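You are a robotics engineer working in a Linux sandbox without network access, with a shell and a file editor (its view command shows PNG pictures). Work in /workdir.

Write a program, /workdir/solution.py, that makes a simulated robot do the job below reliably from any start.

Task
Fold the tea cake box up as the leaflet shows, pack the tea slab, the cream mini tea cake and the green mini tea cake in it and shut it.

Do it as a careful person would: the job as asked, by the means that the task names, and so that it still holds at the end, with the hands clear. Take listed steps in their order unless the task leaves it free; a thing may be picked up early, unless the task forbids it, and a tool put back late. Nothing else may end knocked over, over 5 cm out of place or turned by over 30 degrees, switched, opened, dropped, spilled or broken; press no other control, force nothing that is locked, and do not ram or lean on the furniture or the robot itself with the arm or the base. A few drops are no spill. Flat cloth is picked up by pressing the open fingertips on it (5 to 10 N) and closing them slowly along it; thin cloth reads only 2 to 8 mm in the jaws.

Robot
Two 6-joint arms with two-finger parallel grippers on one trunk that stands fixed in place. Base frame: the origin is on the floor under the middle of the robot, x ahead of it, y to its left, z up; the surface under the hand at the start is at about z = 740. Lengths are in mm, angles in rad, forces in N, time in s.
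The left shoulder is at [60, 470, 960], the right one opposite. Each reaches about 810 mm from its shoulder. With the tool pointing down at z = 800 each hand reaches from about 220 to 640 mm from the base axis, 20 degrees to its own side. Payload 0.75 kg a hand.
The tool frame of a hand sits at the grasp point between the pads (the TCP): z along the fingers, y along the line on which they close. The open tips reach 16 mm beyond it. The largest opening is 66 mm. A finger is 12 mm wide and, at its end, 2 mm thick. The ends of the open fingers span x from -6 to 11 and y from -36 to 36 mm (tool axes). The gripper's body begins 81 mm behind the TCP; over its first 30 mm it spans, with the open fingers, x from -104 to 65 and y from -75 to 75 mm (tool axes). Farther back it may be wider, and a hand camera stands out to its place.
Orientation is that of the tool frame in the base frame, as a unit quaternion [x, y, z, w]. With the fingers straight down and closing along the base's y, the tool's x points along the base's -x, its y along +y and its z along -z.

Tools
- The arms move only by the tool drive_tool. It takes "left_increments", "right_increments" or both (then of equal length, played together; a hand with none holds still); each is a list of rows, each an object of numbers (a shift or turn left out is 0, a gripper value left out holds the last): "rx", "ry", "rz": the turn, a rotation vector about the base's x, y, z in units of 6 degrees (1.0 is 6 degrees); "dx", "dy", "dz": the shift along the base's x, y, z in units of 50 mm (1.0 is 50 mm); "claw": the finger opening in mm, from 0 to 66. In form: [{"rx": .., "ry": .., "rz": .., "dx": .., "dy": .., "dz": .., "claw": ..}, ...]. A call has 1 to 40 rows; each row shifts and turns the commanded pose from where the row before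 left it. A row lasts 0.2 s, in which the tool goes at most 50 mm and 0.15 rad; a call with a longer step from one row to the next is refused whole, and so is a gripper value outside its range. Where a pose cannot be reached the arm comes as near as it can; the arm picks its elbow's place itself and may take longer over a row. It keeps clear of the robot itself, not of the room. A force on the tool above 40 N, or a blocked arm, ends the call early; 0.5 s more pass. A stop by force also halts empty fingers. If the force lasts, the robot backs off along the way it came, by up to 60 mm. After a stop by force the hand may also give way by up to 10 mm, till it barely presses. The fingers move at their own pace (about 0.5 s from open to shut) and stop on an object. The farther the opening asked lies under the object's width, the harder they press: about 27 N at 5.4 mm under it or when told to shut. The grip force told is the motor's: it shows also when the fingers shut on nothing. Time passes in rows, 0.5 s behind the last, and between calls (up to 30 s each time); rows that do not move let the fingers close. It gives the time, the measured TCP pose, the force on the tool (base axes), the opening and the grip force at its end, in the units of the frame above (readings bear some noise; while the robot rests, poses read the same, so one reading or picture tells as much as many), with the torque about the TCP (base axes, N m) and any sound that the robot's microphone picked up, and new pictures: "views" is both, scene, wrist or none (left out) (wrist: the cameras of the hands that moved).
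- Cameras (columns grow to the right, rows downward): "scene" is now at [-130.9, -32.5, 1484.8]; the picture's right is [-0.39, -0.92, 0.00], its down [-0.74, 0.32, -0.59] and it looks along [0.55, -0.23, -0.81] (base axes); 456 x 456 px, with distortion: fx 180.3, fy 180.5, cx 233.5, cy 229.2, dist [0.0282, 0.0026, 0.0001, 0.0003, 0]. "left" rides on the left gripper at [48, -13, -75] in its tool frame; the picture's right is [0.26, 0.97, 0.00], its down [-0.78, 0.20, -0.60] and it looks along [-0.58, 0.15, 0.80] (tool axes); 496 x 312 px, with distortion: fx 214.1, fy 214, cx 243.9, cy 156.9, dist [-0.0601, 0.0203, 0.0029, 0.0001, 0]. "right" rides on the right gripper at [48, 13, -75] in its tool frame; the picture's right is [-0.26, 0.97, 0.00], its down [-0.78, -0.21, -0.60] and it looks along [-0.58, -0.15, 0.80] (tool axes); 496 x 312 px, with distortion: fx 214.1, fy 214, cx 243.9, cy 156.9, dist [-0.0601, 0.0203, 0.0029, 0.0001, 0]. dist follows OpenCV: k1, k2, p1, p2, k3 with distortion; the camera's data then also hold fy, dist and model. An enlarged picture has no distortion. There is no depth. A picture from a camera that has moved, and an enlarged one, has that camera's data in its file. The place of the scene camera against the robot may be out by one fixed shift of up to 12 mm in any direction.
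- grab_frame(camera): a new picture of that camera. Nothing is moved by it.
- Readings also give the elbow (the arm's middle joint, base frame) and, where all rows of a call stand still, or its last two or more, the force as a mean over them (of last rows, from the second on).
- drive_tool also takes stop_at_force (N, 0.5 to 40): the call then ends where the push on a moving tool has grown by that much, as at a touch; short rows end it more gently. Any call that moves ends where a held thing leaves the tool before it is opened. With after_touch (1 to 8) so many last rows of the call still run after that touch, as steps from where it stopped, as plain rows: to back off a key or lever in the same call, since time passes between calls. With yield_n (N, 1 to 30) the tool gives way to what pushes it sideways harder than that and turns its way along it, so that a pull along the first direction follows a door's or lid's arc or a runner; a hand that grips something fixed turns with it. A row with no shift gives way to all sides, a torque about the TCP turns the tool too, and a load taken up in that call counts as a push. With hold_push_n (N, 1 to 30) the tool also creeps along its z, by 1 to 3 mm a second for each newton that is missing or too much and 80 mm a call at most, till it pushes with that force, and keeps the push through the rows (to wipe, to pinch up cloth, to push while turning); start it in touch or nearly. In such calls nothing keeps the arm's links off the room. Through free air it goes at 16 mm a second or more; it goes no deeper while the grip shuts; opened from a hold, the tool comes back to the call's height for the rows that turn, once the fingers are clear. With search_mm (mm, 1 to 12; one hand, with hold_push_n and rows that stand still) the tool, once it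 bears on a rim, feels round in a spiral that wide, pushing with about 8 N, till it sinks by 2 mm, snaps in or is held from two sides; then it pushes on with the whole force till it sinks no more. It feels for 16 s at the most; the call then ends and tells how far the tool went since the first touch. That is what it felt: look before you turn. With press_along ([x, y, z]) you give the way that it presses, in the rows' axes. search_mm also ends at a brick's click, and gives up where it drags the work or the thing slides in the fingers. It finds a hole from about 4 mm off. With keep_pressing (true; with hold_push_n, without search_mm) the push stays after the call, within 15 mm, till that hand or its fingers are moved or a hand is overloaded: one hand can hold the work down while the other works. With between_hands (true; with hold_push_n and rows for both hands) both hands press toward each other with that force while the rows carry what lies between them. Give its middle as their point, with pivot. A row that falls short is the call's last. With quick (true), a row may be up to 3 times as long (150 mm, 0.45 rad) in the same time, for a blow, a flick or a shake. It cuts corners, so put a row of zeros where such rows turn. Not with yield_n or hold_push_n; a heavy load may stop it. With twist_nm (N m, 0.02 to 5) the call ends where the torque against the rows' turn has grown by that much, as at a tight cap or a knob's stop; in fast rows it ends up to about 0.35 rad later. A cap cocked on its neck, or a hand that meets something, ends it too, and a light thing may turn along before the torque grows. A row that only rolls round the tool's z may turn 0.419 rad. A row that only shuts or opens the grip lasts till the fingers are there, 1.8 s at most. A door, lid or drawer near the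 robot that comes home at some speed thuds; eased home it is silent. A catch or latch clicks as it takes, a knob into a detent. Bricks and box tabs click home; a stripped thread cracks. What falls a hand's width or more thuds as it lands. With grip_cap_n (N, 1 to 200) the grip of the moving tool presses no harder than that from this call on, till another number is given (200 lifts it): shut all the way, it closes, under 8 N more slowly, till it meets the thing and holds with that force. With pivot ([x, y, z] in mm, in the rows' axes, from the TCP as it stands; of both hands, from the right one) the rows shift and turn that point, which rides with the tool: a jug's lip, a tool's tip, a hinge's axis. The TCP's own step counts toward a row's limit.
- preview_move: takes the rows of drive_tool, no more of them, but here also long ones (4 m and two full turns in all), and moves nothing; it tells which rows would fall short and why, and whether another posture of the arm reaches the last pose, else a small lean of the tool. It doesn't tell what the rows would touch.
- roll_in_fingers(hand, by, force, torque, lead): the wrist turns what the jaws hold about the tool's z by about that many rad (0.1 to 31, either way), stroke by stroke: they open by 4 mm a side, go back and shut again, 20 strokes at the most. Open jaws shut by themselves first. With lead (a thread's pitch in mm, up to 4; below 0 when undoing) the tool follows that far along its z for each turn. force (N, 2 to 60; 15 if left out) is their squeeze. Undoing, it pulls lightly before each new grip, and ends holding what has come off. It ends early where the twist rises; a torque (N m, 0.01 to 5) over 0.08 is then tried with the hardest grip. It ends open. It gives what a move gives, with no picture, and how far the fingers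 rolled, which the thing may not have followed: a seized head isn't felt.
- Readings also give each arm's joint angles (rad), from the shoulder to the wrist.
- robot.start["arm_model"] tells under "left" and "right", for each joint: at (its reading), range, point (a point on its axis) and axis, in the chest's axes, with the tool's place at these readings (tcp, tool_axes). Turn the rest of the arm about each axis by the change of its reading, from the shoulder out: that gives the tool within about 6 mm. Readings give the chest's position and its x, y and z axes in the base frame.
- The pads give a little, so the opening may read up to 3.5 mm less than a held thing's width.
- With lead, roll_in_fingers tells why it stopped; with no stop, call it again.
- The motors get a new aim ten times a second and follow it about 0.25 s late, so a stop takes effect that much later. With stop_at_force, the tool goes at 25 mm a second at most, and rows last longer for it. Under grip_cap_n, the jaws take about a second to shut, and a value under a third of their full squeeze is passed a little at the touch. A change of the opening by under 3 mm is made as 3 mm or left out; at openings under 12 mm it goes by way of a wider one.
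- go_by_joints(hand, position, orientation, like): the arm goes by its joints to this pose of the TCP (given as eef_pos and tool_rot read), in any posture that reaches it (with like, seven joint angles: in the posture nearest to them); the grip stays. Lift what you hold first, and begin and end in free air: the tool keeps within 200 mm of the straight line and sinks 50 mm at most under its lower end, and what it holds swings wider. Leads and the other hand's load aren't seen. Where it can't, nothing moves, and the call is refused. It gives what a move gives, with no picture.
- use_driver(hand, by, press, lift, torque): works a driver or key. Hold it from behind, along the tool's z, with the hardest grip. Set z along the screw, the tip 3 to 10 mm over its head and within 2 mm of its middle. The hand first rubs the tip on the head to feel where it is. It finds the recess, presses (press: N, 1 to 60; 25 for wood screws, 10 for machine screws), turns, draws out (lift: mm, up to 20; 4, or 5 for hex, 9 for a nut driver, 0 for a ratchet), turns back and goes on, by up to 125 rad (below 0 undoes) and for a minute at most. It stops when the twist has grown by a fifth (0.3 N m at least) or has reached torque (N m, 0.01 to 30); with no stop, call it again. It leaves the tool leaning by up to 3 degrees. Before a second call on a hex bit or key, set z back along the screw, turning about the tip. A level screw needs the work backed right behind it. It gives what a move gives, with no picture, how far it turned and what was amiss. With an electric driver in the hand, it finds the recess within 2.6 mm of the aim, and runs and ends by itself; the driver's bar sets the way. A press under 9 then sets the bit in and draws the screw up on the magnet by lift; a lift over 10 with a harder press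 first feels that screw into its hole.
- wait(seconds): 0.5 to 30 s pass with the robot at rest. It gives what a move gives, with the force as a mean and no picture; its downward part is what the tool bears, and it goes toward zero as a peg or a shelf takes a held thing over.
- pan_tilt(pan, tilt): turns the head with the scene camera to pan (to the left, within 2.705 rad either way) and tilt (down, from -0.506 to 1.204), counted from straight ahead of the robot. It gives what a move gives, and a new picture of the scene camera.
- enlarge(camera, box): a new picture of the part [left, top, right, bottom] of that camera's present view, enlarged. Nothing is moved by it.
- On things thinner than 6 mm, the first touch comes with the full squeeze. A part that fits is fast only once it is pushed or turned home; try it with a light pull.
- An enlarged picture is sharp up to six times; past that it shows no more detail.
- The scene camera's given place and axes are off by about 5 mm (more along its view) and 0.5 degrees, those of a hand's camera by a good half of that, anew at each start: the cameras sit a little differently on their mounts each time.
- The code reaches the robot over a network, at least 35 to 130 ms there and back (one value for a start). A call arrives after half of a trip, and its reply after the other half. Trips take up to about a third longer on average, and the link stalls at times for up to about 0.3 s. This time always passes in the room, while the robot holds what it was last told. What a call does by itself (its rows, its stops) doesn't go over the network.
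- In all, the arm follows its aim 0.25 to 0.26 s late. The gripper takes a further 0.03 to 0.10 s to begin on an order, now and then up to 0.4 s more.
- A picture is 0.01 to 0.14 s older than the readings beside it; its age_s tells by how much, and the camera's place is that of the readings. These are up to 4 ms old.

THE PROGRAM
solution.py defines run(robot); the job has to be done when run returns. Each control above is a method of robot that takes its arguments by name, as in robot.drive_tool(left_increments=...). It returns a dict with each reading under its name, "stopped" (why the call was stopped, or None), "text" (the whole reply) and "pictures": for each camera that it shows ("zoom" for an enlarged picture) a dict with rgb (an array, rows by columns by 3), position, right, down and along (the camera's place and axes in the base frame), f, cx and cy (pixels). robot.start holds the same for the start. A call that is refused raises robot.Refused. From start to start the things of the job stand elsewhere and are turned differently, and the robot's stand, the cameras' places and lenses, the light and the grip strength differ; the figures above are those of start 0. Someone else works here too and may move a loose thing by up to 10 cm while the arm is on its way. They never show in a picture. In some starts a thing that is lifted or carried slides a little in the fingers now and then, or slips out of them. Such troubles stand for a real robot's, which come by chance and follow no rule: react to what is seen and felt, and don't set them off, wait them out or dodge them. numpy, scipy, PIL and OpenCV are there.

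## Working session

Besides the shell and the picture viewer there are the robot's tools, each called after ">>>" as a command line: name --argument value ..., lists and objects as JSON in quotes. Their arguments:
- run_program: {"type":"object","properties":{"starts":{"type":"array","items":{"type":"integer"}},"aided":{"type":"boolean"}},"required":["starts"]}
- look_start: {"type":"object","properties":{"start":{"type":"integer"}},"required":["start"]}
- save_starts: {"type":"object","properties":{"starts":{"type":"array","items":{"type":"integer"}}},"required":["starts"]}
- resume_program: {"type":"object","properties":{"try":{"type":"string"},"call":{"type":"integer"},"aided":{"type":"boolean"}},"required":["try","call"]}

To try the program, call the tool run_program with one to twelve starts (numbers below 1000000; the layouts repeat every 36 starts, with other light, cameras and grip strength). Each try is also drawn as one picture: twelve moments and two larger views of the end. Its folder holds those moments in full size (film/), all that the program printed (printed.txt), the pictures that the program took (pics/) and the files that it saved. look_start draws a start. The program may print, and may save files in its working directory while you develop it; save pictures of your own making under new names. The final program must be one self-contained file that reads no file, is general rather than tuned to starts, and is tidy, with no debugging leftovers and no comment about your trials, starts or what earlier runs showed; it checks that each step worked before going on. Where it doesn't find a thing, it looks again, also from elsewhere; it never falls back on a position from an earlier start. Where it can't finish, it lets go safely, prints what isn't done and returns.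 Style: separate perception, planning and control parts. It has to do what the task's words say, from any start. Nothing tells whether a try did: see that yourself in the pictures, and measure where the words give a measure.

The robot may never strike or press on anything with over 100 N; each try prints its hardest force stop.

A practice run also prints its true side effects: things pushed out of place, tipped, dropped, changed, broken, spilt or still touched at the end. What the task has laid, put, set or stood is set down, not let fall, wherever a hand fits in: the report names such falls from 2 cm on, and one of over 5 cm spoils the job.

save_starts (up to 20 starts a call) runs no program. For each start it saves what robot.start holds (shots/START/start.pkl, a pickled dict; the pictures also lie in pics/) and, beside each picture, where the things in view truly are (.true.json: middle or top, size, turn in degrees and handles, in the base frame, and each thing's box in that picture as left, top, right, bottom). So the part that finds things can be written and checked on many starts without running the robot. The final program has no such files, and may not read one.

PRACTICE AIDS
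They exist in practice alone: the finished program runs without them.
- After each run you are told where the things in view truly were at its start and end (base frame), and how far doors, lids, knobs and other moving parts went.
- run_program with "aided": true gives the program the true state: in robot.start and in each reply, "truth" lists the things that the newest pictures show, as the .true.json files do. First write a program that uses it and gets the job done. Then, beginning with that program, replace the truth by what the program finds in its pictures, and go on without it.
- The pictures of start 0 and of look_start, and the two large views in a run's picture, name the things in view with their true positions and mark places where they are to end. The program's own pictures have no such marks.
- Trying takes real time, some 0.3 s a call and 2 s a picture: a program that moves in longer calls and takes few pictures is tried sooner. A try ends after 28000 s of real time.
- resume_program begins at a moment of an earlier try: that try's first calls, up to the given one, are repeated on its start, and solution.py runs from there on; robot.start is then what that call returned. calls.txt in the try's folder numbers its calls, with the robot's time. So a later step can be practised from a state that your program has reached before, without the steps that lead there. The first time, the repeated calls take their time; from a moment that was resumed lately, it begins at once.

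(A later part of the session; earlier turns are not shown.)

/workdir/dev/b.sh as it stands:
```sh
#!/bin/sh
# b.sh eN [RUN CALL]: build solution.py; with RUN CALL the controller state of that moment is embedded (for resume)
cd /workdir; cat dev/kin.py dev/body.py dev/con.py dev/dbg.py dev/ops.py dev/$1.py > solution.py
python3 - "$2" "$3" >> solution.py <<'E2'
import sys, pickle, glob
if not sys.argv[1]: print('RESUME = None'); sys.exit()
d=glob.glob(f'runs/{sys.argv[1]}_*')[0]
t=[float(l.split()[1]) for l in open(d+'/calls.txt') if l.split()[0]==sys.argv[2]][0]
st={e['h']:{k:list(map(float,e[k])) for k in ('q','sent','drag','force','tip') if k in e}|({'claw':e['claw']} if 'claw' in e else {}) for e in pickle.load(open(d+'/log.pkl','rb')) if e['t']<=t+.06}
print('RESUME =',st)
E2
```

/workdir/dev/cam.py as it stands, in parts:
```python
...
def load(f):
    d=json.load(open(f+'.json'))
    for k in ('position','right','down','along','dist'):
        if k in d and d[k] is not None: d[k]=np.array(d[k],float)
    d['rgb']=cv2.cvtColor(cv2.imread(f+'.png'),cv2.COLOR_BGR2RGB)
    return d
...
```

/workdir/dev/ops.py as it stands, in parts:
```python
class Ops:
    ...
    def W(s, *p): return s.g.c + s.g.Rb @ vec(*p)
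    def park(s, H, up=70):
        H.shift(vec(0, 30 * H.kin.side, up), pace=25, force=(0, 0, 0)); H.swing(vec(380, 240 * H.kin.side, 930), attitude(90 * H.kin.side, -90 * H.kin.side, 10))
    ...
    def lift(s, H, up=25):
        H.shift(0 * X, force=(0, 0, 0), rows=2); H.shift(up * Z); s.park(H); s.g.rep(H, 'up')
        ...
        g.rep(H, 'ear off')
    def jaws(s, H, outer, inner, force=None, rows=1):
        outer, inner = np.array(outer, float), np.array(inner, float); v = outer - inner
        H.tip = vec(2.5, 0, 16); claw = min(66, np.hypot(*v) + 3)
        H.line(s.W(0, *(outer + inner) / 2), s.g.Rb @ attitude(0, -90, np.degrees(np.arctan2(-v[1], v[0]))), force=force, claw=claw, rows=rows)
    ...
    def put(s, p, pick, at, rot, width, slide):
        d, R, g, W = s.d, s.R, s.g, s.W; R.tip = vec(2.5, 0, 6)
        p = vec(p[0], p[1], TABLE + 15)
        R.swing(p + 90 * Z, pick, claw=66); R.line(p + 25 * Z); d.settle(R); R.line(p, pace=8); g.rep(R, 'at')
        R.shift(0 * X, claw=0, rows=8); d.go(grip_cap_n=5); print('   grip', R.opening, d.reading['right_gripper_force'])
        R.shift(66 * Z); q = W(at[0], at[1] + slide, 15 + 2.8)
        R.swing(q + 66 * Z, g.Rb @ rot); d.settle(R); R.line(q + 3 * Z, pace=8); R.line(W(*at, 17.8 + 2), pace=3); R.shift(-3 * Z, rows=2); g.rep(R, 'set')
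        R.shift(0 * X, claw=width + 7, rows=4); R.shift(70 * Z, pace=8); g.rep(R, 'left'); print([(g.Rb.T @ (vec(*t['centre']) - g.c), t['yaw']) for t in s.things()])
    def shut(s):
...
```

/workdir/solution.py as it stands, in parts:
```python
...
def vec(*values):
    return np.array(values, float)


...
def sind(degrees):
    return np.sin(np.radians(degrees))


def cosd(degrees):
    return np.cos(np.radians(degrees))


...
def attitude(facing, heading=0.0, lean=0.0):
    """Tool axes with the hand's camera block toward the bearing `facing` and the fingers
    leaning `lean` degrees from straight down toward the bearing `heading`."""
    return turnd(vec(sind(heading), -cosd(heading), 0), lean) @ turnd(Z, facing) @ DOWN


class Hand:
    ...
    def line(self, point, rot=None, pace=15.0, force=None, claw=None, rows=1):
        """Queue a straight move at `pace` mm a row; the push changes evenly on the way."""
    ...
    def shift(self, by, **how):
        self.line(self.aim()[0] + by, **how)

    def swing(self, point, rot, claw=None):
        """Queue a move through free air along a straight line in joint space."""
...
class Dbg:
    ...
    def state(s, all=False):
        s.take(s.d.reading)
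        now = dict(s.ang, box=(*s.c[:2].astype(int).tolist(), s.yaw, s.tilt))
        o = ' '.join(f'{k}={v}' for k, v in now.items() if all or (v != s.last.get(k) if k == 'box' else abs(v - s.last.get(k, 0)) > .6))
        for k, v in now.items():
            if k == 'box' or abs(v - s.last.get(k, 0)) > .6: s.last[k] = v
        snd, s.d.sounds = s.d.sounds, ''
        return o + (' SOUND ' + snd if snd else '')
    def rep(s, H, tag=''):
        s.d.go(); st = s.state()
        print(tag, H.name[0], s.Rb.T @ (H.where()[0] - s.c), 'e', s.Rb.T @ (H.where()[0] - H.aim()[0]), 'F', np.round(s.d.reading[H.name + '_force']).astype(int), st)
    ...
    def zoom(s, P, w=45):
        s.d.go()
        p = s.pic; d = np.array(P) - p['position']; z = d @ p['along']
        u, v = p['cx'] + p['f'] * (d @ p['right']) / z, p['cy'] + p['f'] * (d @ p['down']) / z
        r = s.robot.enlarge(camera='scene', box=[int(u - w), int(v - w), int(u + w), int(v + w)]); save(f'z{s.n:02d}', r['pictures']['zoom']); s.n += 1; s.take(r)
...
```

View /tmp/a.png

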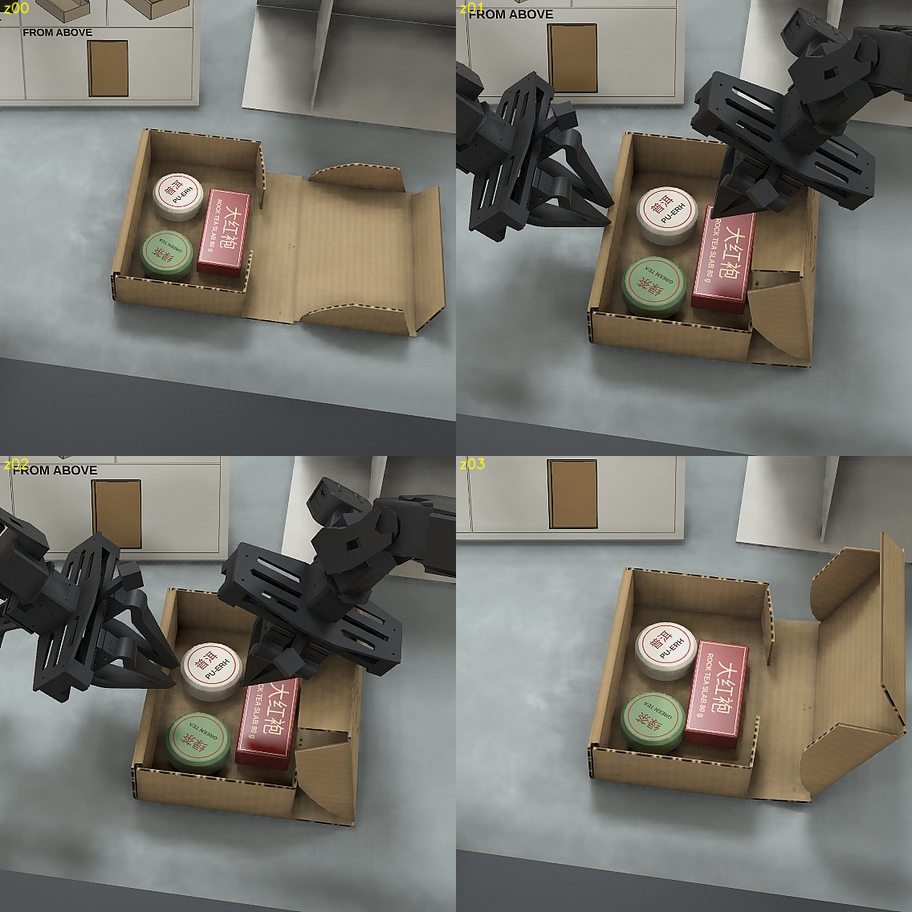

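```bash
cd /workdir && cat runs/038_start5/printed.txt | cut -c1-220 && tail -60 runs/038_start5/calls.txt | cut -c1-150
```

```text
down r [  -3.8 -288.6    0.7] e [-2.8  0.4  3.7] F [-4 -4 18] Nw=92.6 Nbe=86.6 Fbe=79.5 Fw=93.9 NS=88.9 FS=88.8 inn=100.3 top=78.7 box=(387, 115, -1.0, 0)
in 8 r [  -3.  -279.5    0.7] e [-2.   1.5 -0. ] F [ 0 -7  5] 
arc r [  -3.5 -274.4   19.9] e [-1.5  0.6 -1.3] F [ -6 -16  -2] flap=27.7 box=(388, 116, -1.0, 0)
   polar [39.8 28.8]
off r [  -4.9 -289.1    1.1] e [-2.9  0.9  0.4] F [0 1 3] flap=9.2
in 5 r [  -6.  -278.4    0.7] e [-4.   3.6 -0. ] F [ 2 -3  3] flap=8.5
push40 r [  -3.8 -261.3   27.2] e [-1.8  5.6  1.7] F [-3 -7 -2] flap=55.5
   near: hands=12
push94 r [  -3.1 -233.3   32.6] e [-1.1  2.   0.8] F [-6 -8  2] flap=100.4
   near: hands=1
push120.0 r [  -3.3 -221.6   28.5] e [-1.4  0.3 -0.4] F [-5 -7  4] flap=123.7
   near: hands=4
done r [  -3.9 -265.    89.3] e [-2.  -0.  -2.3] F [-1  0 -4] flap=62.8
up l [-11.  124.4 190.8] e [0.1 0.6 0.8] F [ 4 -4  1] box=(389, 116, -1.0, 0)
grip l [-0.2 65.8 28.4] e [-1.4  0.3  0.4] F [1 0 4] inn=102.1 box=(390, 114, 1.0, 0)
carried l [-1.3 64.1 89.8] e [-0.5 -0.4  1.8] F [ 0  1 -3] top=76.7 box=(402, 51, 0.0, 0)
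at r [ -18.8 -328.5   13.5] e [-0.8 -0.5 -1.5] F [-3 -2  2] 
   grip 46.0 3.4
set r [ -2.3 -36.9  14.1] e [-2.3  0.1 -2.7] F [1 2 2] 
left r [ -2.3 -36.3  84.3] e [-2.3  0.7 -2.5] F [ 0 -1 -3] 
[(array([ -3., -37.,  13.]), 178.0), (array([  88., -345.,   10.]), -36.0), (array([ -52., -488.,   10.]), 154.0)]
at r [  88.6 -345.5   15.9] e [ 0.6 -0.5  0.9] F [-4 -1  3] 
   grip 55.2 7.4
set r [37.4 18.2 17.5] e [-1.6  2.2  0.7] F [2 3 1] 
left r [37.3 15.9 84.2] e [-1.7 -0.1 -2.6] F [ 0  0 -4] 
[(array([ -3., -37.,  13.]), 178.0), (array([36., 19., 13.]), -36.0), (array([ -52., -488.,   10.]), 154.0)]
at r [ -49.4 -487.    14.8] e [ 2.6  1.  -0.2] F [-2  0  2] 
   grip 55.0 7.5
set r [-41.9  16.7  17.7] e [-2.9  0.7  0.9] F [-2 -2  4] 
left r [-37.1  16.4  84.3] e [-2.1 -0.6 -2.5] F [ 0  0 -4] box=(398, 50, 0.0, 0)
[(array([ -2., -37.,  13.]), 178.0), (array([37., 19., 13.]), -36.0), (array([-42.,  20.,  13.]), 64.0)]
hold l [-1.9 66.3 50.7] e [-1.9 -2.2 -2.3] F [-4  8 18] fw=90.5 box=(398, 48, 0.0, 0)
flap r [  -0.4 -248.8   12.6] e [-0.4  0.7 -2.9] F [-4 -4  2] flap=56.9
raised r [  -2.9 -110.4  182.9] e [-1.9 -3.5 -3. ] F [ -7 -10  -3] lid=52.6 Fbe=81.9 flap=-1.0 box=(399, 42, 0.0, 7)
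let go r [  -0.7 -207.3  161.8] e [-1.7  0.3 -1.2] F [-1  0 -4] lid=21.7 Fbe=80.2 flap=36.8 fw=89.6 box=(398, 41, 0.0, 0)
bw60 r [  -0.4 -152.1  138.1] e [ 0.6 -2.8 -0.9] F [ 0 -2 -4] lid=50.6 bw=22.8 box=(399, 42, 0.0, 0)
bw88 r [ -0.6 -75.7 160.3] e [-0.6 -1.6 -0.9] F [-5 -6  0] lid=76.1 bw=24.6 inn=102.8 top=76.1
lid30 r [ -4.5 -25.7 121.5] e [-4.5  2.6  1.1] F [-4 -6  3] lid=89.7 Nbe=87.2 Fbe=84.8 flap=83.8 box=(399, 41, 0.0, 0)
lid57 r [ -5.7 -22.   81.1] e [-5.7  4.4  0.8] F [-2 -3  3] lid=94.5 bw=6.6 Fbe=80.9 flap=111.8
flap in l [-7.8 30.6 92. ] e [-7.8 -7.7  3.9] F [-4  4  2] 
down l [-8.4 43.9 58.6] e [-9.4 -8.   3.9] F [ 1 -1  2] lid=99.5 bw=-0.0 flap=108.2 box=(398, 41, 0.0, 0)
off l [ 0.3 72.1 64.7] e [-0.7  0.3  2.1] F [ 5 -4 -4] Fbe=81.9
shut r [-9.  -7.6 67.2] e [-8.  10.9 13.3] F [-2  0 23] lid=101.7 Nbe=96.8 Fbe=95.8 flap=105.9 box=(399, 41, 0.0, 0)
press l [-0.4 44.  55. ] e [-0.4 -1.   1. ] F [-5  5 15] Nbe=98.5 Fbe=97.2 fw=90.5
away r [ -20.6 -280.4  189.6] e [-1.6  0.6 -0.4] F [6 4 0] lid=57.1 bw=7.5 Nbe=87.2 Fbe=80.2 flap=60.4
up l [-19.3 198.6 194. ] e [-0.3 -0.4  4. ] F [-1  1 -4] fw=89.6
lid=57.1 bw=7.4 Nw=92.7 Nbe=87.2 Fbe=80.2 Fw=93.9 flap=60.4 NS=88.6 FS=88.6 inn=102.9 top=76.0 fw=89.6 box=(399, 41, 0.0, 0)
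156 408.1 s drive_tool
157 410.4 s drive_tool
158 412.9 s drive_tool
159 415.4 s drive_tool
160 417.6 s drive_tool
161 419.9 s drive_tool
162 421.9 s drive_tool
163 423.7 s drive_tool
164 426.4 s drive_tool
165 430.9 s drive_tool
166 435.9 s drive_tool
167 444.4 s drive_tool
168 448.8 s drive_tool
169 453.5 s drive_tool
170 462.5 s drive_tool
171 463.7 s drive_tool
172 464.7 s drive_tool
173 466.1 s drive_tool
174 469.8 s drive_tool
175 473.9 s drive_tool
176 474.9 s drive_tool
177 478.6 s drive_tool
178 482.8 s drive_tool
179 491.9 s drive_tool
180 493.7 s drive_tool
181 494.7 s drive_tool
182 496.1 s drive_tool
183 499.2 s drive_tool
184 503.6 s drive_tool
185 504.6 s drive_tool
186 508.0 s drive_tool
187 511.9 s drive_tool
188 517.4 s drive_tool
189 518.4 s drive_tool
190 519.8 s drive_tool
191 523.1 s drive_tool
192 529.0 s drive_tool
193 530.0 s drive_tool
194 533.3 s drive_tool
195 537.7 s drive_tool
196 541.4 s drive_tool
197 541.5 s enlarge
198 546.5 s drive_tool
199 554.8 s drive_tool
200 560.8 s drive_tool
201 565.2 s drive_tool
202 570.3 s drive_tool
203 572.4 s drive_tool
204 575.3 s drive_tool
205 577.8 s drive_tool
206 577.9 s enlarge
207 582.3 s drive_tool
208 584.8 s drive_tool
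209 584.9 s enlarge
210 586.6 s drive_tool
211 588.2 s drive_tool
212 592.5 s drive_tool
213 598.0 s drive_tool
214 602.2 s drive_tool
215 602.3 s enlarge
```

```bash
cd /workdir && cat dev/dry.py; cat dev/e16.py dev/e17.py dev/e18.py dev/e19.py dev/e20.py dev/e21.py; python3 -c "
import json
d=json.load(open('shots/5/pics/000_scene.true.json'))
print(json.dumps(d)[:6000])"
```

```text
# dry run with a perfect kinematic robot: checks reach, clearances, code errors
import sys, pickle, json, glob, os; sys.path.insert(0,'/workdir')
import solution as S, numpy as np
from scipy.spatial.transform import Rotation as Rot
os.makedirs('/tmp/dry',exist_ok=True); os.chdir('/tmp/dry')
class Fake:
    class Refused(Exception): pass
    def __init__(s,n,box=None):
        s.start=pickle.load(open(f'/workdir/shots/{n}/start.pkl','rb')); s.t=0
        d=json.load(open(f'/workdir/shots/{n}/pics/000_scene.true.json')); s.start['truth']=d if isinstance(d,list) else d.get('things',d)
        if box:
            for t in s.start['truth']:
                if t['name']=='tea cake box': t['centre'][:2]=box[:2]; t['yaw']=180+box[2]
        if '-p' in sys.argv:
            for h,g in (('left',1),('right',-1)):
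                R=S.attitude(90*g,-90*g,10); p=S.vec(380,240*g,945)
                s.start[h+'_eef_pos']=p; s.start[h+'_tool_rot']=Rot.from_matrix(R).as_quat(); s.start[h+'_joint angles']=np.insert(S.Kinematics(g).inverse(p,R)[0],2,0)
        s.r=dict(s.start,stopped=None); s.calls=0
        for h in ('left','right'): s.r[h+'_joint angles']=np.array(s.r[h+'_joint angles'],float)
    def drive_tool(s,**k):
        s.calls+=1; s.r=dict(s.r)
        for h,g in (('left',1),('right',-1)):
            rows=k.get(h+'_increments') or []
            p=np.array(s.r[h+'_eef_pos'],float); R=Rot.from_quat(s.r[h+'_tool_rot']); q=s.r[h+'_joint angles'][S.Hand.JOINTS]
            for w in rows:
                p=p+50*np.array([w.get(a,0) for a in ('dx','dy','dz')]); R=Rot.from_rotvec(np.radians(6)*np.array([w.get(a,0) for a in ('rx','ry','rz')]))*R
                q=S.Kinematics(g).inverse(p,R.as_matrix(),q)[0]
                if 'claw' in w: s.r[h+'_opening']=w['claw']
            s.r[h+'_eef_pos']=p; s.r[h+'_tool_rot']=R.as_quat(); s.r[h+'_joint angles']=np.insert(q,2,0)
            if rows: n=len(rows)
        s.t+=n*.2+.6; return s.r
    def pan_tilt(s,**k): return s.r
    def wait(s,**k): return s.r
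    def grab_frame(s,**k): return s.r
    def enlarge(s,**k): return dict(s.r,pictures=dict(zoom=s.r['pictures']['scene']))
S.Hand.SLACK=S.Hand.SLACK*0; S.Kinematics.sag=lambda s,q:0*q; S.Hand.STIFFNESS=S.Hand.STIFFNESS*1e6
if hasattr(S,'Dbg') and '-v' not in sys.argv:
    S.Dbg.rep=lambda s,H,tag='':(s.d.go(),print(tag,end='; '))
if hasattr(S,'Ops'):
    _drag=S.Ops.drag
    def drag(s,H,v):
        _drag(s,H,v)
        for t in f.start['truth']:
            if t['name']=='tea cake box': t['centre'][:2]=t['centre'][:2]+v[:2]
        s.g.take(f.start)
    S.Ops.drag=drag
    def fake(s,x,y,yaw):
        for t in f.start['truth']:
            if t['name']=='tea cake box': t['centre'][:2]=[x,y]; t['yaw']=180+yaw
        s.g.take(f.start)
    S.Ops.fake=fake
a=[v for v in sys.argv[1:] if v not in ('-v','-p')]
f=Fake(int(a[0]),[float(v) for v in a[1:]]); S.run(f); print('\ncalls',f.calls,'time',f.t)
def run(robot):
    o = Ops(robot); d, L, R, g, W = o.d, o.L, o.R, o.g, o.W
    o.park(L, 0); o.park(R, 0); d.go()
    o.hold(L, 0, 20, F=7); o.drag(L, vec(38, -42, 0)); L.shift(0 * Z, force=-18 * Z, rows=2)
    o.crease(R, L, 'NS', (-96.5, -35), -X, 50.5, turnd(Y, -10) @ attitude(-90, 90, 24), vec(-2.5, -31.5, 16), 66, 4.5, 10, 6)
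    o.park(R); d.go(); o.drag(L, -66 * X); o.lift(L)
    o.hold(R, 0, -20)
    o.crease(L, R, 'FS', (96.5, 35), X, 50.5, turnd(Y, 10) @ attitude(90, -90, 24), vec(-2.5, -31.5, 16), 66, 4.5, 10, 6)
    o.park(L); d.go(); o.lift(R, 60)
    o.hold(L, 0, 95, F=12)
    o.ear(R, 1, -1, 25); o.ear(R, -1, -1, 0); o.park(R); d.go(); o.lift(L, 60)
    o.hold(R, 0, -110, F=12)
    o.ear(L, 1, 1, 15, nudge=True); o.ear(L, -1, 1, 0, nudge=True); o.park(L); d.go(); o.lift(R, 60)
    g.zoom(W(0, 0, 20))
def run(robot):
    o = Ops(robot); d, L, R, g, W = o.d, o.L, o.R, o.g, o.W
    o.double(); o.roll(); o.park(L); d.go(); o.lift(R, 70); g.zoom(W(0, 0, 20))
def run(robot):
    o = Ops(robot); d, L, R, g, W = o.d, o.L, o.R, o.g, o.W
    L.tip = vec(2.5, 0, 16); R.tip = vec(-2.5, 0, 16)
    o.tuck(); o.park(L); d.go(); o.lift(R, 70); g.zoom(W(0, 0, 20))
def run(robot):
    o = Ops(robot); d, L, R, g, W = o.d, o.L, o.R, o.g, o.W
    R.claw = 0
    def rep(H, tag):
        g.rep(H, tag); print('     L', d.reading['left_opening'], d.reading['left_gripper_force'], [k for k in d.reading if not k.startswith(('left_', 'right_', 'chest'))])
    L.shift(0 * X, claw=0, rows=4); d.go(grip_cap_n=200); rep(L, 'pinch')
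    L.shift(0 * X, claw=30, rows=4); rep(L, 'open')
    R.shift(0 * X, force=-36 * Z, rows=3); rep(R, 'more')
    R.shift(0 * X, force=0 * Z, rows=2); R.shift(20 * Z); rep(R, 'up')
    print(g.state(True))
def run(robot):
    o = Ops(robot); d, L, R, g, W = o.d, o.L, o.R, o.g, o.W
    o.lift(L, 90); o.carry(380, 115, 0); o.park(L); o.hold(L, 0, -142, high=90)
    o.crease(R, L, 'Fw', (92.7, -193), X, 41.8, turnd(Y, 10) @ attitude(-90, 90, 24), vec(-2.5, 31.5, 16), 66, 4.5, 10, 6, depth=10)
    o.park(R); d.go()
    o.crease(R, L, 'flap', (0, -240), -Y, 41, attitude(0, 90, 20), vec(2.5, -12.5, 16), 28, 7.5, 15, 7, depth=10, top=120)
    o.park(R); d.go(); o.lift(L, 90)
    g.zoom(W(0, -80, 20), 55)
def run(robot):
    o = Ops(robot); d, L, R, g, W = o.d, o.L, o.R, o.g, o.W
    r = 41; u = -g.Rb[:, 1]; ray = lambda a: u * cosd(a) + Z * sind(a)
    for side, lean in ((0, 0), (0, 6), (0, 12), (0, 20), (15, 0), (15, 10), (15, 20)):
        out = []
        rot = g.Rb @ turnd(X, lean) @ turnd(Y, -side) @ attitude(0)
        R.tip = vec(7.5 if side else 2.5, -12.5, 16)
        for F in (3, 5, 7):
            g.take(d.reading); h = W(0, -240, 0)
            if F == 3: R.swing(h + u * (r + 8) + 50 * Z, rot, claw=28)
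            R.line(h + u * (r + 8) + 10 * Z); R.line(h + u * (r + 8) - 3 * Z, pace=3); R.shift(0 * Z, force=-4 * Z, rows=2); d.go()
            h[2] = R.where()[0][2]
            R.line(h + u * (r + 8), force=-2 * Z); R.line(h + u * (r - 1), force=-3 * u - 1.5 * Z, rows=4); R.line(h + u * r, force=-F * u, rows=3); d.go(); g.take(d.reading)
            a0 = g.ang['flap']; k = h + u * ((R.where()[0] - h) @ u - r)
            for a in (2, 4, 6, 8): R.to(k + r * ray(a), force=-F * u + .55 * a * Z)
            d.go(); g.take(d.reading); v = R.where()[0] - k
            out.append(f"F{F}: {a0:.0f}>{g.ang['flap']:.0f} ({v @ u - r:.0f},{v[2]:.0f})")
            R.line(k + (r + 10) * ray(8), force=0 * Z, rows=2); R.line(h + u * (r + 10) + 10 * Z)
        R.shift(40 * Z)
        print(side, lean, *out, g.state())
{"time_s": 0.0, "things": [{"name": "tea cake box", "centre": [394.0, 104.0, 741.0], "size": [193.0, 133.0, 3.0], "yaw": 177.0, "tilt": 0, "foot_top_z": [740.0, 743.0], "box": [172, 188, 204, 227]}, {"name": "tea slab", "centre": [381.0, -268.0, 750.0], "size": [100.0, 46.0, 20.0], "yaw": 155.0, "tilt": 0, "foot_top_z": [740.0, 760.0], "box": [264, 186, 278, 208]}, {"name": "tea cake box inside", "top": [393.0, 102.0, 743.0], "size": [166.0, 96.0], "yaw": 177.0}, {"name": "mini tea cake", "centre": [490.0, -294.0, 750.0], "size": [56.0, 56.0, 21.0], "yaw": -36.0, "tilt": 0, "foot_top_z": [740.0, 761.0], "box": [265, 172, 277, 183]}, {"name": "mini tea cake", "centre": [350.0, -437.0, 750.0], "size": [56.0, 56.0, 21.0], "yaw": 154.0, "tilt": 0, "foot_top_z": [740.0, 761.0], "box": [303, 191, 317, 203]}, {"name": "tea cake box back wall", "centre": [389.0, 12.0, 741.0], "moves": "turns", "axis": [-1.0, 0.05, 0.0], "pivot": [390.0, 37.0, 741.0], "now": -0.0, "shut_open": [90.0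, 0.0], "box": [202, 187, 216, 224]}, {"name": "tea cake box right back ear", "centre": [268.0, 19.0, 741.0], "handles": [[271.0, -3.0, 741.0]], "moves": "turns", "axis": [-1.0, 0.05, 0.0], "pivot": [268.0, 47.0, 741.0], "now": 0.0, "shut_open": [90.0, 0.0], "box": [203, 223, 218, 234]}, {"name": "tea cake box right side", "centre": [272.0, 110.0, 741.0], "moves": "turns", "axis": [0.05, 1.0, 0.0], "pivot": [297.0, 109.0, 741.0], "now": 0.0, "shut_open": [90.0, 0.0], "box": [172, 224, 204, 238]}, {"name": "tea cake box lid", "centre": [385.0, -74.0, 741.0], "moves": "turns", "axis": [-1.0, 0.05, 0.0], "pivot": [388.0, -13.0, 741.0], "now": -0.0, "shut_open": [90.0, 0.0], "box": [214, 185, 245, 222]}, {"name": "tea cake box right lid wing", "centre": [274.0, -71.0, 741.0], "handles": [[258.0, -83.0, 741.0]], "moves": "turns", "axis": [0.05, 1.0, 0.0], "pivot": [293.0, -70.0, 741.0], "now": 0.0, "shut_open": [90.0, 0.0], "box": [218, 219, 243, 229]}, {"name": "tea cake box front wall", "centre": [398.0, 196.0, 741.0], "moves": "turns", "axis": [1.0, -0.05, 0.0], "pivot": [397.0, 170.0, 741.0], "now": -0.0, "shut_open": [90.0, 0.0], "box": [159, 190, 173, 228]}, {"name": "tea cake box right front ear", "centre": [277.0, 202.0, 741.0], "handles": [[282.0, 225.0, 741.0]], "moves": "turns", "axis": [1.0, -0.05, 0.0], "pivot": [275.0, 173.0, 741.0], "now": -0.0, "shut_open": [90.0, 0.0], "box": [158, 228, 173, 238]}, {"name": "tea cake box left back ear", "centre": [510.0, 7.0, 741.0], "handles": [[499.0, -14.0, 741.0]], "moves": "turns", "axis": [-1.0, 0.05, 0.0], "pivot": [512.0, 35.0, 741.0], "now": 0.0, "shut_open": [90.0, 0.0], "box": [201, 179, 214, 188]}, {"name": "tea cake box left side", "centre": [515.0, 98.0, 741.0], "moves": "turns", "axis": [-0.05, -1.0, 0.0], "pivot":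 [490.0, 99.0, 741.0], "now": 0.0, "shut_open": [90.0, 0.0], "box": [174, 180, 202, 190]}, {"name": "tea cake box wall top", "centre": [400.0, 224.0, 741.0], "moves": "turns", "axis": [1.0, -0.05, 0.0], "pivot": [399.0, 220.0, 741.0], "now": -0.0, "shut_open": [90.0, 0.0], "box": [158, 192, 162, 228]}, {"name": "tea cake box left lid wing", "centre": [495.0, -83.0, 741.0], "handles": [[510.0, -95.0, 741.0]], "moves": "turns", "axis": [-0.05, -1.0, 0.0], "pivot": [477.0, -79.0, 741.0], "now": 0.0, "shut_open": [90.0, 0.0], "box": [214, 179, 238, 187]}]}
```

```bash
cd /workdir
python3 - <<'EOF'
s=open('dev/ops.py').read()
s=s.replace("    def jaws(s, H,","""    def ear2(s, H, sx, sy, lean, r=42):
        g = s.g; Rb, c = g.Rb, g.c; H.tip = vec(2.5, 0, 16)
        rot = Rb @ attitude(90 * sy, -90 * sy, lean)
        def go(a, outer, up=0, how=H.to, **k):
            inner = 96.5 - r * sind(a) + 1.4 * cosd(a); y = 63 + r * cosd(a) + np.interp(a, [110, 160], [6, 0])
            outer = min(outer, inner + 63)
            how(c + Rb @ vec(sx * (inner + outer) / 2, sy * y, 26 + up), rot, claw=min(66, outer - inner + 3), **k)
        go(55, 130, 50, H.swing); go(55, 130, how=H.line); g.rep(H, 'ear2 in')
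        for A in ((65, 80, 95, 110), (120, 130, 140, 150, 160)):
            for a in A: go(a, np.interp(a, [90, 130, 160], [116, 108, 101]))
            g.rep(H, f'ear{a}')
        H.line(c + Rb @ vec(sx * 94, sy * (63 - r), 26), claw=0, rows=6); s.d.go(grip_cap_n=10); g.rep(H, f'pinch {H.opening}')
        for a in (160, 145, 130, 115, 100, 85, 75): go(a, 118)
        H.shift(45 * Z); g.rep(H, 'ear2 off')
    def jaws(s, H,""")
open('dev/ops.py','w').write(s)
EOF
cat > dev/e23.py <<'EOF'
def run(robot):
    o = Ops(robot); d, L, R, g, W = o.d, o.L, o.R, o.g, o.W
    Rb = g.Rb
    L.tip = vec(-2.5, 0, 16); L.swing(W(0, 75, 100), Rb @ attitude(90, -90, 45), claw=20); L.line(W(0, 66.5, 62)); L.line(W(0, 66.5, 53), pace=3)
    L.shift(0 * X, force=Rb @ vec(0, -3, -12), rows=3); g.rep(L, 'hold')
    o.ear2(R, 1, -1, 25); o.ear2(R, -1, -1, 10); o.park(R); d.go(); o.lift(L, 40)
    g.zoom(W(0, -40, 20), 55)
    o.put((384, -277), attitude(160, -20, 20), (0, -37), attitude(180, 0, 20), 46, 9)
    o.put((490, -294), attitude(-90, 90, 28), (39, 16), attitude(-90, 90, 28), 56, 6)
    o.put((350, -437), attitude(0, 180, 28), (-39, 16), attitude(-90, 90, 28), 56, 6)
    o.park(R); d.go(); g.zoom(W(0, -40, 20), 55)
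    o.shut(); g.zoom(W(0, 0, 20)); print(g.state(True))
EOF
sh dev/b.sh e23 && python3 dev/dry.py 5 402 51 0 -p 2>&1 | tail -30; sh dev/b.sh e23 038 169; tail -c 900 solution.py
```

```text
zero left [ 0.  0.  0. -0.  0.  0.]
zero right [ 0.  0.  0. -0.  0.  0.]
hold; ear2 in; ear110; ear160; Traceback (most recent call last):
  File "/workdir/dev/dry.py", line 53, in <module>
    f=Fake(int(a[0]),[float(v) for v in a[1:]]); S.run(f); print('\ncalls',f.calls,'time',f.t)
                                                 ~~~~~^^^
  File "/workdir/solution.py", line 569, in run
    o.ear2(R, 1, -1, 25); o.ear2(R, -1, -1, 10); o.park(R); d.go(); o.lift(L, 40)
    ~~~~~~^^^^^^^^^^^^^^
  File "/workdir/solution.py", line 462, in ear2
    H.line(c + Rb @ vec(sx * 94, sy * (63 - r), 26), claw=0, rows=6); s.d.go(grip_cap_n=10); g.rep(H, f'pinch {H.opening}')
    ~~~~~~^^^^^^^^^^^^^^^^^^^^^^^^^^^^^^^^^^^^^^^^^^^^^^^^^^^^^^^^^^
  File "/workdir/solution.py", line 241, in line
    self.to(p0 + (point - p0) * t, from_rotvec(spin * t) @ r0, f0 + (f1 - f0) * t, claw)
    ~~~~~~~^^^^^^^^^^^^^^^^^^^^^^^^^^^^^^^^^^^^^^^^^^^^^^^^^^^^^^^^^^^^^^^^^^^^^^^^^^^^^
  File "/workdir/solution.py", line 231, in to
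    self.step(self.solve(point, self.aim()[1] if rot is None else rot, self.q), force, claw)
              ~~~~~~~~~~^^^^^^^^^^^^^^^^^^^^^^^^^^^^^^^^^^^^^^^^^^^^^^^^^^^^^^
  File "/workdir/solution.py", line 189, in solve
    raise Trouble(f'the {self.name} hand cannot reach {np.round(point)} {np.degrees(q)} {short}')
solution.Trouble: the right hand cannot reach [496.  30. 766.] [ 43.   68.6  31.8  20.2  63.5 126.5] -9.699060161668967
 16), attitude(-90, 90, 28), 56, 6)
    o.park(R); d.go(); g.zoom(W(0, -40, 20), 55)
    o.shut(); g.zoom(W(0, 0, 20)); print(g.state(True))
RESUME = {'left': {'q': [0.5360008338132822, 0.11254713965634411, 1.8316135576416546, 0.16719366057395285, 1.1132129432753801, 2.0391220479718903], 'sent': [0.5311008338132822, 0.08636695458399825, 1.8295265131769336, 0.17009366057395287, 1.1102129432753802, 2.04472204797189], 'drag': [-1.0, -1.0, 1.0, 1.0, -1.0, 1.0], 'force': [0.0, 0.0, 0.0], 'tip': [2.5, 0.0, 16.0], 'claw': 40}, 'right': {'q': [0.514832483202423, 0.15484117385094764, 1.7743729682606613, 0.16780137543865048, 1.1312458279327577, 2.020257012319469], 'sent': [0.509932483202423, 0.12774574079667575, 1.7722228226845738, 0.1707013754386505, 1.1342458279327576, 2.025857012319469], 'drag': [-1.0, -1.0, 1.0, 1.0, 1.0, 1.0], 'force': [0.0, 0.0, 0.0], 'tip': [2.5, -16.0, 16.0], 'claw': 35}}
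```

```bash
cd /workdir && sed -i 's/o.ear2(R, 1, -1, 25)/o.ear2(R, 1, -1, 32)/' dev/e23.py && sh dev/b.sh e23 && python3 dev/dry.py 5 402 51 0 -p 2>&1 | tail -30; sh dev/b.sh e23 038 169
```

```text
zero left [ 0.  0.  0. -0.  0.  0.]
zero right [ 0.  0.  0. -0.  0.  0.]
hold; ear2 in; ear110; ear160; pinch 0.0; ear2 off; ear2 in; ear110; ear160; pinch 0.0; ear2 off; up; at;    grip 0.0 0.0
set; left; [(array([ -21., -319.,   10.]), 155.0), (array([  88., -345.,   10.]), -36.0), (array([ -52., -488.,   10.]), 154.0)]
at;    grip 0.0 0.0
set; left; [(array([ -21., -319.,   10.]), 155.0), (array([  88., -345.,   10.]), -36.0), (array([ -52., -488.,   10.]), 154.0)]
at;    grip 0.0 0.0
set; left; [(array([ -21., -319.,   10.]), 155.0), (array([  88., -345.,   10.]), -36.0), (array([ -52., -488.,   10.]), 154.0)]
hold; flap; raised; let go; bw60; bw88; lid30; lid57; flap in; down; off; shut; press; away; up; bw=-0.0 Nbe=0.0 NS=0.0 lid=-0.0 Nw=0.0 fw=-0.0 Nfe=-0.0 Fbe=0.0 FS=0.0 top=-0.0 Fw=0.0 box=(402, 51, 0.0, 0)

calls 57 time 170.20000000000007
```

>>> resume_program --try "038_start5" --call 169 --aided true

```text
start 5: the program ran to its end; ended at 637 s after 61 calls; force stops 0; side effects: none; picture: runs/039_start5/film.png
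truly, at the start (base frame, mm): tea cake box middle [394.0, 104.0, 741.0], turned 177.0 degrees; tea slab middle [381.0, -268.0, 750.0], turned 155.0 degrees; tea cake box inside top [393.0, 102.0, 743.0], turned 177.0 degrees; mini tea cake middle [490.0, -294.0, 750.0], turned -36.0 degrees; mini tea cake middle [350.0, -437.0, 750.0], turned 154.0 degrees; tea cake box back wall middle [389.0, 12.0, 741.0], turned to -0.0 degrees (shut 90.0, open 0.0); tea cake box right back ear middle [268.0, 19.0, 741.0], turned to 0.0 degrees (shut 90.0, open 0.0); tea cake box right side middle [272.0, 110.0, 741.0], turned to 0.0 degrees (shut 90.0, open 0.0); tea cake box lid middle [385.0, -74.0, 741.0], turned to -0.0 degrees (shut 90.0, open 0.0); tea cake box right lid wing middle [274.0, -71.0, 741.0], turned to 0.0 degrees (shut 90.0, open 0.0); tea cake box front wall middle [398.0, 196.0, 741.0], turned to -0.0 degrees (shut 90.0, open 0.0); tea cake box right front ear middle [277.0, 202.0, 741.0], turned to -0.0 degrees (shut 90.0, open 0.0); tea cake box left back ear middle [510.0, 7.0, 741.0], turned to 0.0 degrees (shut 90.0, open 0.0); tea cake box left side middle [515.0, 98.0, 741.0], turned to 0.0 degrees (shut 90.0, open 0.0); tea cake box wall top middle [400.0, 224.0, 741.0], turned to -0.0 degrees (shut 90.0, open 0.0); tea cake box left lid wing middle [495.0, -83.0, 741.0], turned to 0.0 degrees (shut 90.0, open 0.0)
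truly, at the end (base frame, mm): tea cake box middle [398.0, 26.0, 741.0], turned -178.0 degrees; tea slab middle [397.0, -10.0, 753.0], turned -178.0 degrees; tea cake box inside top [399.0, 24.0, 743.0], turned -178.0 degrees; mini tea cake middle [435.0, 46.0, 753.0], turned -33.0 degrees; mini tea cake middle [358.0, 45.0, 753.0], turned 67.0 degrees; tea cake box lid flap middle [401.0, -47.0, 920.0], turned to -1.7 degrees (shut 90.0, open 0.0); tea cake box lid middle [402.0, -62.0, 839.0], turned to 53.5 degrees (shut 90.0, open 0.0); tea cake box wall top middle [396.0, 90.0, 792.0], turned to 75.5 degrees (shut 90.0, open 0.0); tea cake box right lid wing middle [310.0, -47.0, 838.0], turned to 91.5 degrees (shut 90.0, open 0.0); tea cake box front wall middle [396.0, 93.0, 767.0], turned to 89.6 degrees (shut 90.0, open 0.0); tea cake box inner wall middle [396.0, 86.0, 769.0], turned to 103.4 degrees (shut 90.0, open 0.0); tea cake box left lid wing middle [492.0, -40.0, 838.0], turned to 92.7 degrees (shut 90.0, open 0.0); tea cake box back wall middle [402.0, -57.0, 760.0], turned to 47.5 degrees (shut 90.0, open 0.0); tea cake box right back ear middle [332.0, -40.0, 767.0], turned to 89.0 degrees (shut 90.0, open 0.0); tea cake box left back ear middle [469.0, -35.0, 766.0], turned to 89.2 degrees (shut 90.0, open 0.0); leaflet middle [647.0, 286.0, 873.0], turned -81.0 degrees
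truly, parts that move: tea cake box back wall turns from 90 (shut) to 0 (open) degrees: -0 at the start, -0.2 to 90.5 on the way, 47.5 at the end; tea cake box right back ear turns from 90 (shut) to 0 (open) degrees: 0 at the start, 0 to 172 on the way, 89 at the end; tea cake box right side turns from 90 (shut) to 0 (open) degrees: 0 at the start, 0 to 90.6 on the way, 89.6 at the end; tea cake box lid turns from 90 (shut) to 0 (open) degrees: -0 at the start, -0.1 to 92.1 on the way, 53.5 at the end; tea cake box right lid wing turns from 90 (shut) to 0 (open) degrees: 0 at the start, 0 to 92.6 on the way, 91.5 at the end; tea cake box front wall turns from 90 (shut) to 0 (open) degrees: -0 at the start, -0 to 90.5 on the way, 89.6 at the end; tea cake box right front ear turns from 90 (shut) to 0 (open) degrees: -0 at the start, -0 to -0 on the way, -0 at the end; tea cake box left back ear turns from 90 (shut) to 0 (open) degrees: 0 at the start, 0 to 172 on the way, 89.2 at the end
 -1. ] F [-1  0  2] fw=89.6
   grip 46.0 7.2
set r [ -2.4 -35.5  16.2] e [-2.4  1.5 -0.6] F [0 4 3] Nbe=93.7 Fbe=93.4
left r [ -1.6 -36.7  84.2] e [-1.6  0.3 -2.6] F [ 0 -1 -4] Nbe=93.0 Fbe=92.2
[(array([ -4., -36.,  13.]), 179.0), (array([  90., -342.,   10.]), -36.0), (array([ -50., -485.,   10.]), 154.0)]
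at r [  90.1 -342.6   14.3] e [ 0.1 -0.6 -0.7] F [-5 -1  3] 
   grip 55.2 7.2
set r [37.5 18.6 17. ] e [-1.5  2.6  0.2] F [-2 -3  4] 
left r [37.1 16.  84.1] e [-1.9 -0.  -2.7] F [ 1  1 -4] 
[(array([ -4., -36.,  13.]), 179.0), (array([36., 17., 13.]), -36.0), (array([ -50., -485.,   10.]), 154.0)]
at r [ -49.1 -486.    14. ] e [ 0.9 -1.  -1. ] F [-5 -1  1] 
   grip 55.2 3.3
set r [-38.2  18.3  16.7] e [-0.2  2.3 -0.1] F [-1  0  2] box=(399, 48, 0.0, 0)
left r [-37.4  15.3  83.3] e [-1.4 -0.7 -3.5] F [-1  0 -3] NS=89.7 box=(397, 48, 0.0, 0)
[(array([ -3., -36.,  13.]), 179.0), (array([37., 17., 13.]), -36.0), (array([-40.,  20.,  13.]), 64.0)]
hold l [-0.5 66.1 51.1] e [-0.5 -2.4 -1.9] F [ 0  7 16] top=75.9 inn=103.0 fw=90.5 box=(397, 46, 0.0, 0)
flap r [  -0.2 -248.9   12.9] e [-0.2  0.6 -2.6] F [-4 -3  2] flap=57.0
raised r [  -0.9 -112.7  182.6] e [-2.8 -1.9 -3.4] F [-7 -9 -3] flap=10.2 lid=9.4 bw=67.1 box=(397, 44, -1.0, 1)
let go r [   0.2 -209.5  162.1] e [-0.8 -0.9 -0.9] F [ 0 -1 -3] flap=45.7 lid=0.4 box=(396, 44, -1.0, 0)
bw60 r [   1.3 -155.3  150.5] e [ 9.6 -5.2 11.5] F [-3 -7  6] flap=46.6 lid=11.2 box=(399, 46, 1.0, 0)
bw88 r [  0.3 -75.2 157.8] e [ 0.3 -1.1 -3.4] F [-4 -5  1] lid=39.2 bw=60.8
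lid30 r [ -5.3 -24.5 120.1] e [-5.3  4.8 -0.3] F [-5 -7  1] lid=41.0 bw=85.3
lid57 r [ -5.4 -20.2  81.2] e [-5.4  6.3  0.9] F [-4 -5  4] lid=59.1 bw=90.5
flap in l [ 0.9 49.  87.6] e [ 0.9  3.7 -0.5] F [-5 10  3] flap=90.3 lid=71.3 bw=84.8 Nbe=90.0 Fbe=90.1 fw=89.6 box=(400, 39, 2.0, 0)
down l [-5.2 53.8 64.1] e [-5.5 -8.   9.5] F [-1  3  9] flap=28.9 Nw=91.9 lid=88.6 Fw=93.1 bw=87.1 Fbe=89.4 box=(400, 29, 2.0, 0)
off l [-0.3 81.2 64.3] e [-1.4 -0.6  1.6] F [ 4 -2 -5] lid=87.7 bw=88.2
shut r [ -6.  -10.8  56.8] e [-8.1  4.8  2.9] F [-3 -3 16] flap=17.0 lid=89.6 bw=87.5 box=(398, 26, 2.0, 0)
press l [ 2.7 41.4 59.2] e [ 2.7 -3.6  5.2] F [-3  2 16] flap=-26.5 lid=92.0
away r [ -26.8 -264.7  188.7] e [ 0.5  0.5 -1.3] F [ 6  3 -1] flap=-27.1
up l [ -9.7 215.1 193.3] e [0.8 0.6 3.3] F [ 1  0 -2] flap=-1.7 lid=53.5 bw=47.5 Nbe=89.0
flap=-1.7 top=75.5 inn=103.4 Nw=91.5 lid=53.5 Fw=92.7 NS=89.6 FS=90.0 bw=47.5 Nbe=89.0 Fbe=89.2 fw=89.6 box=(398, 26, 2.0, 0)
```

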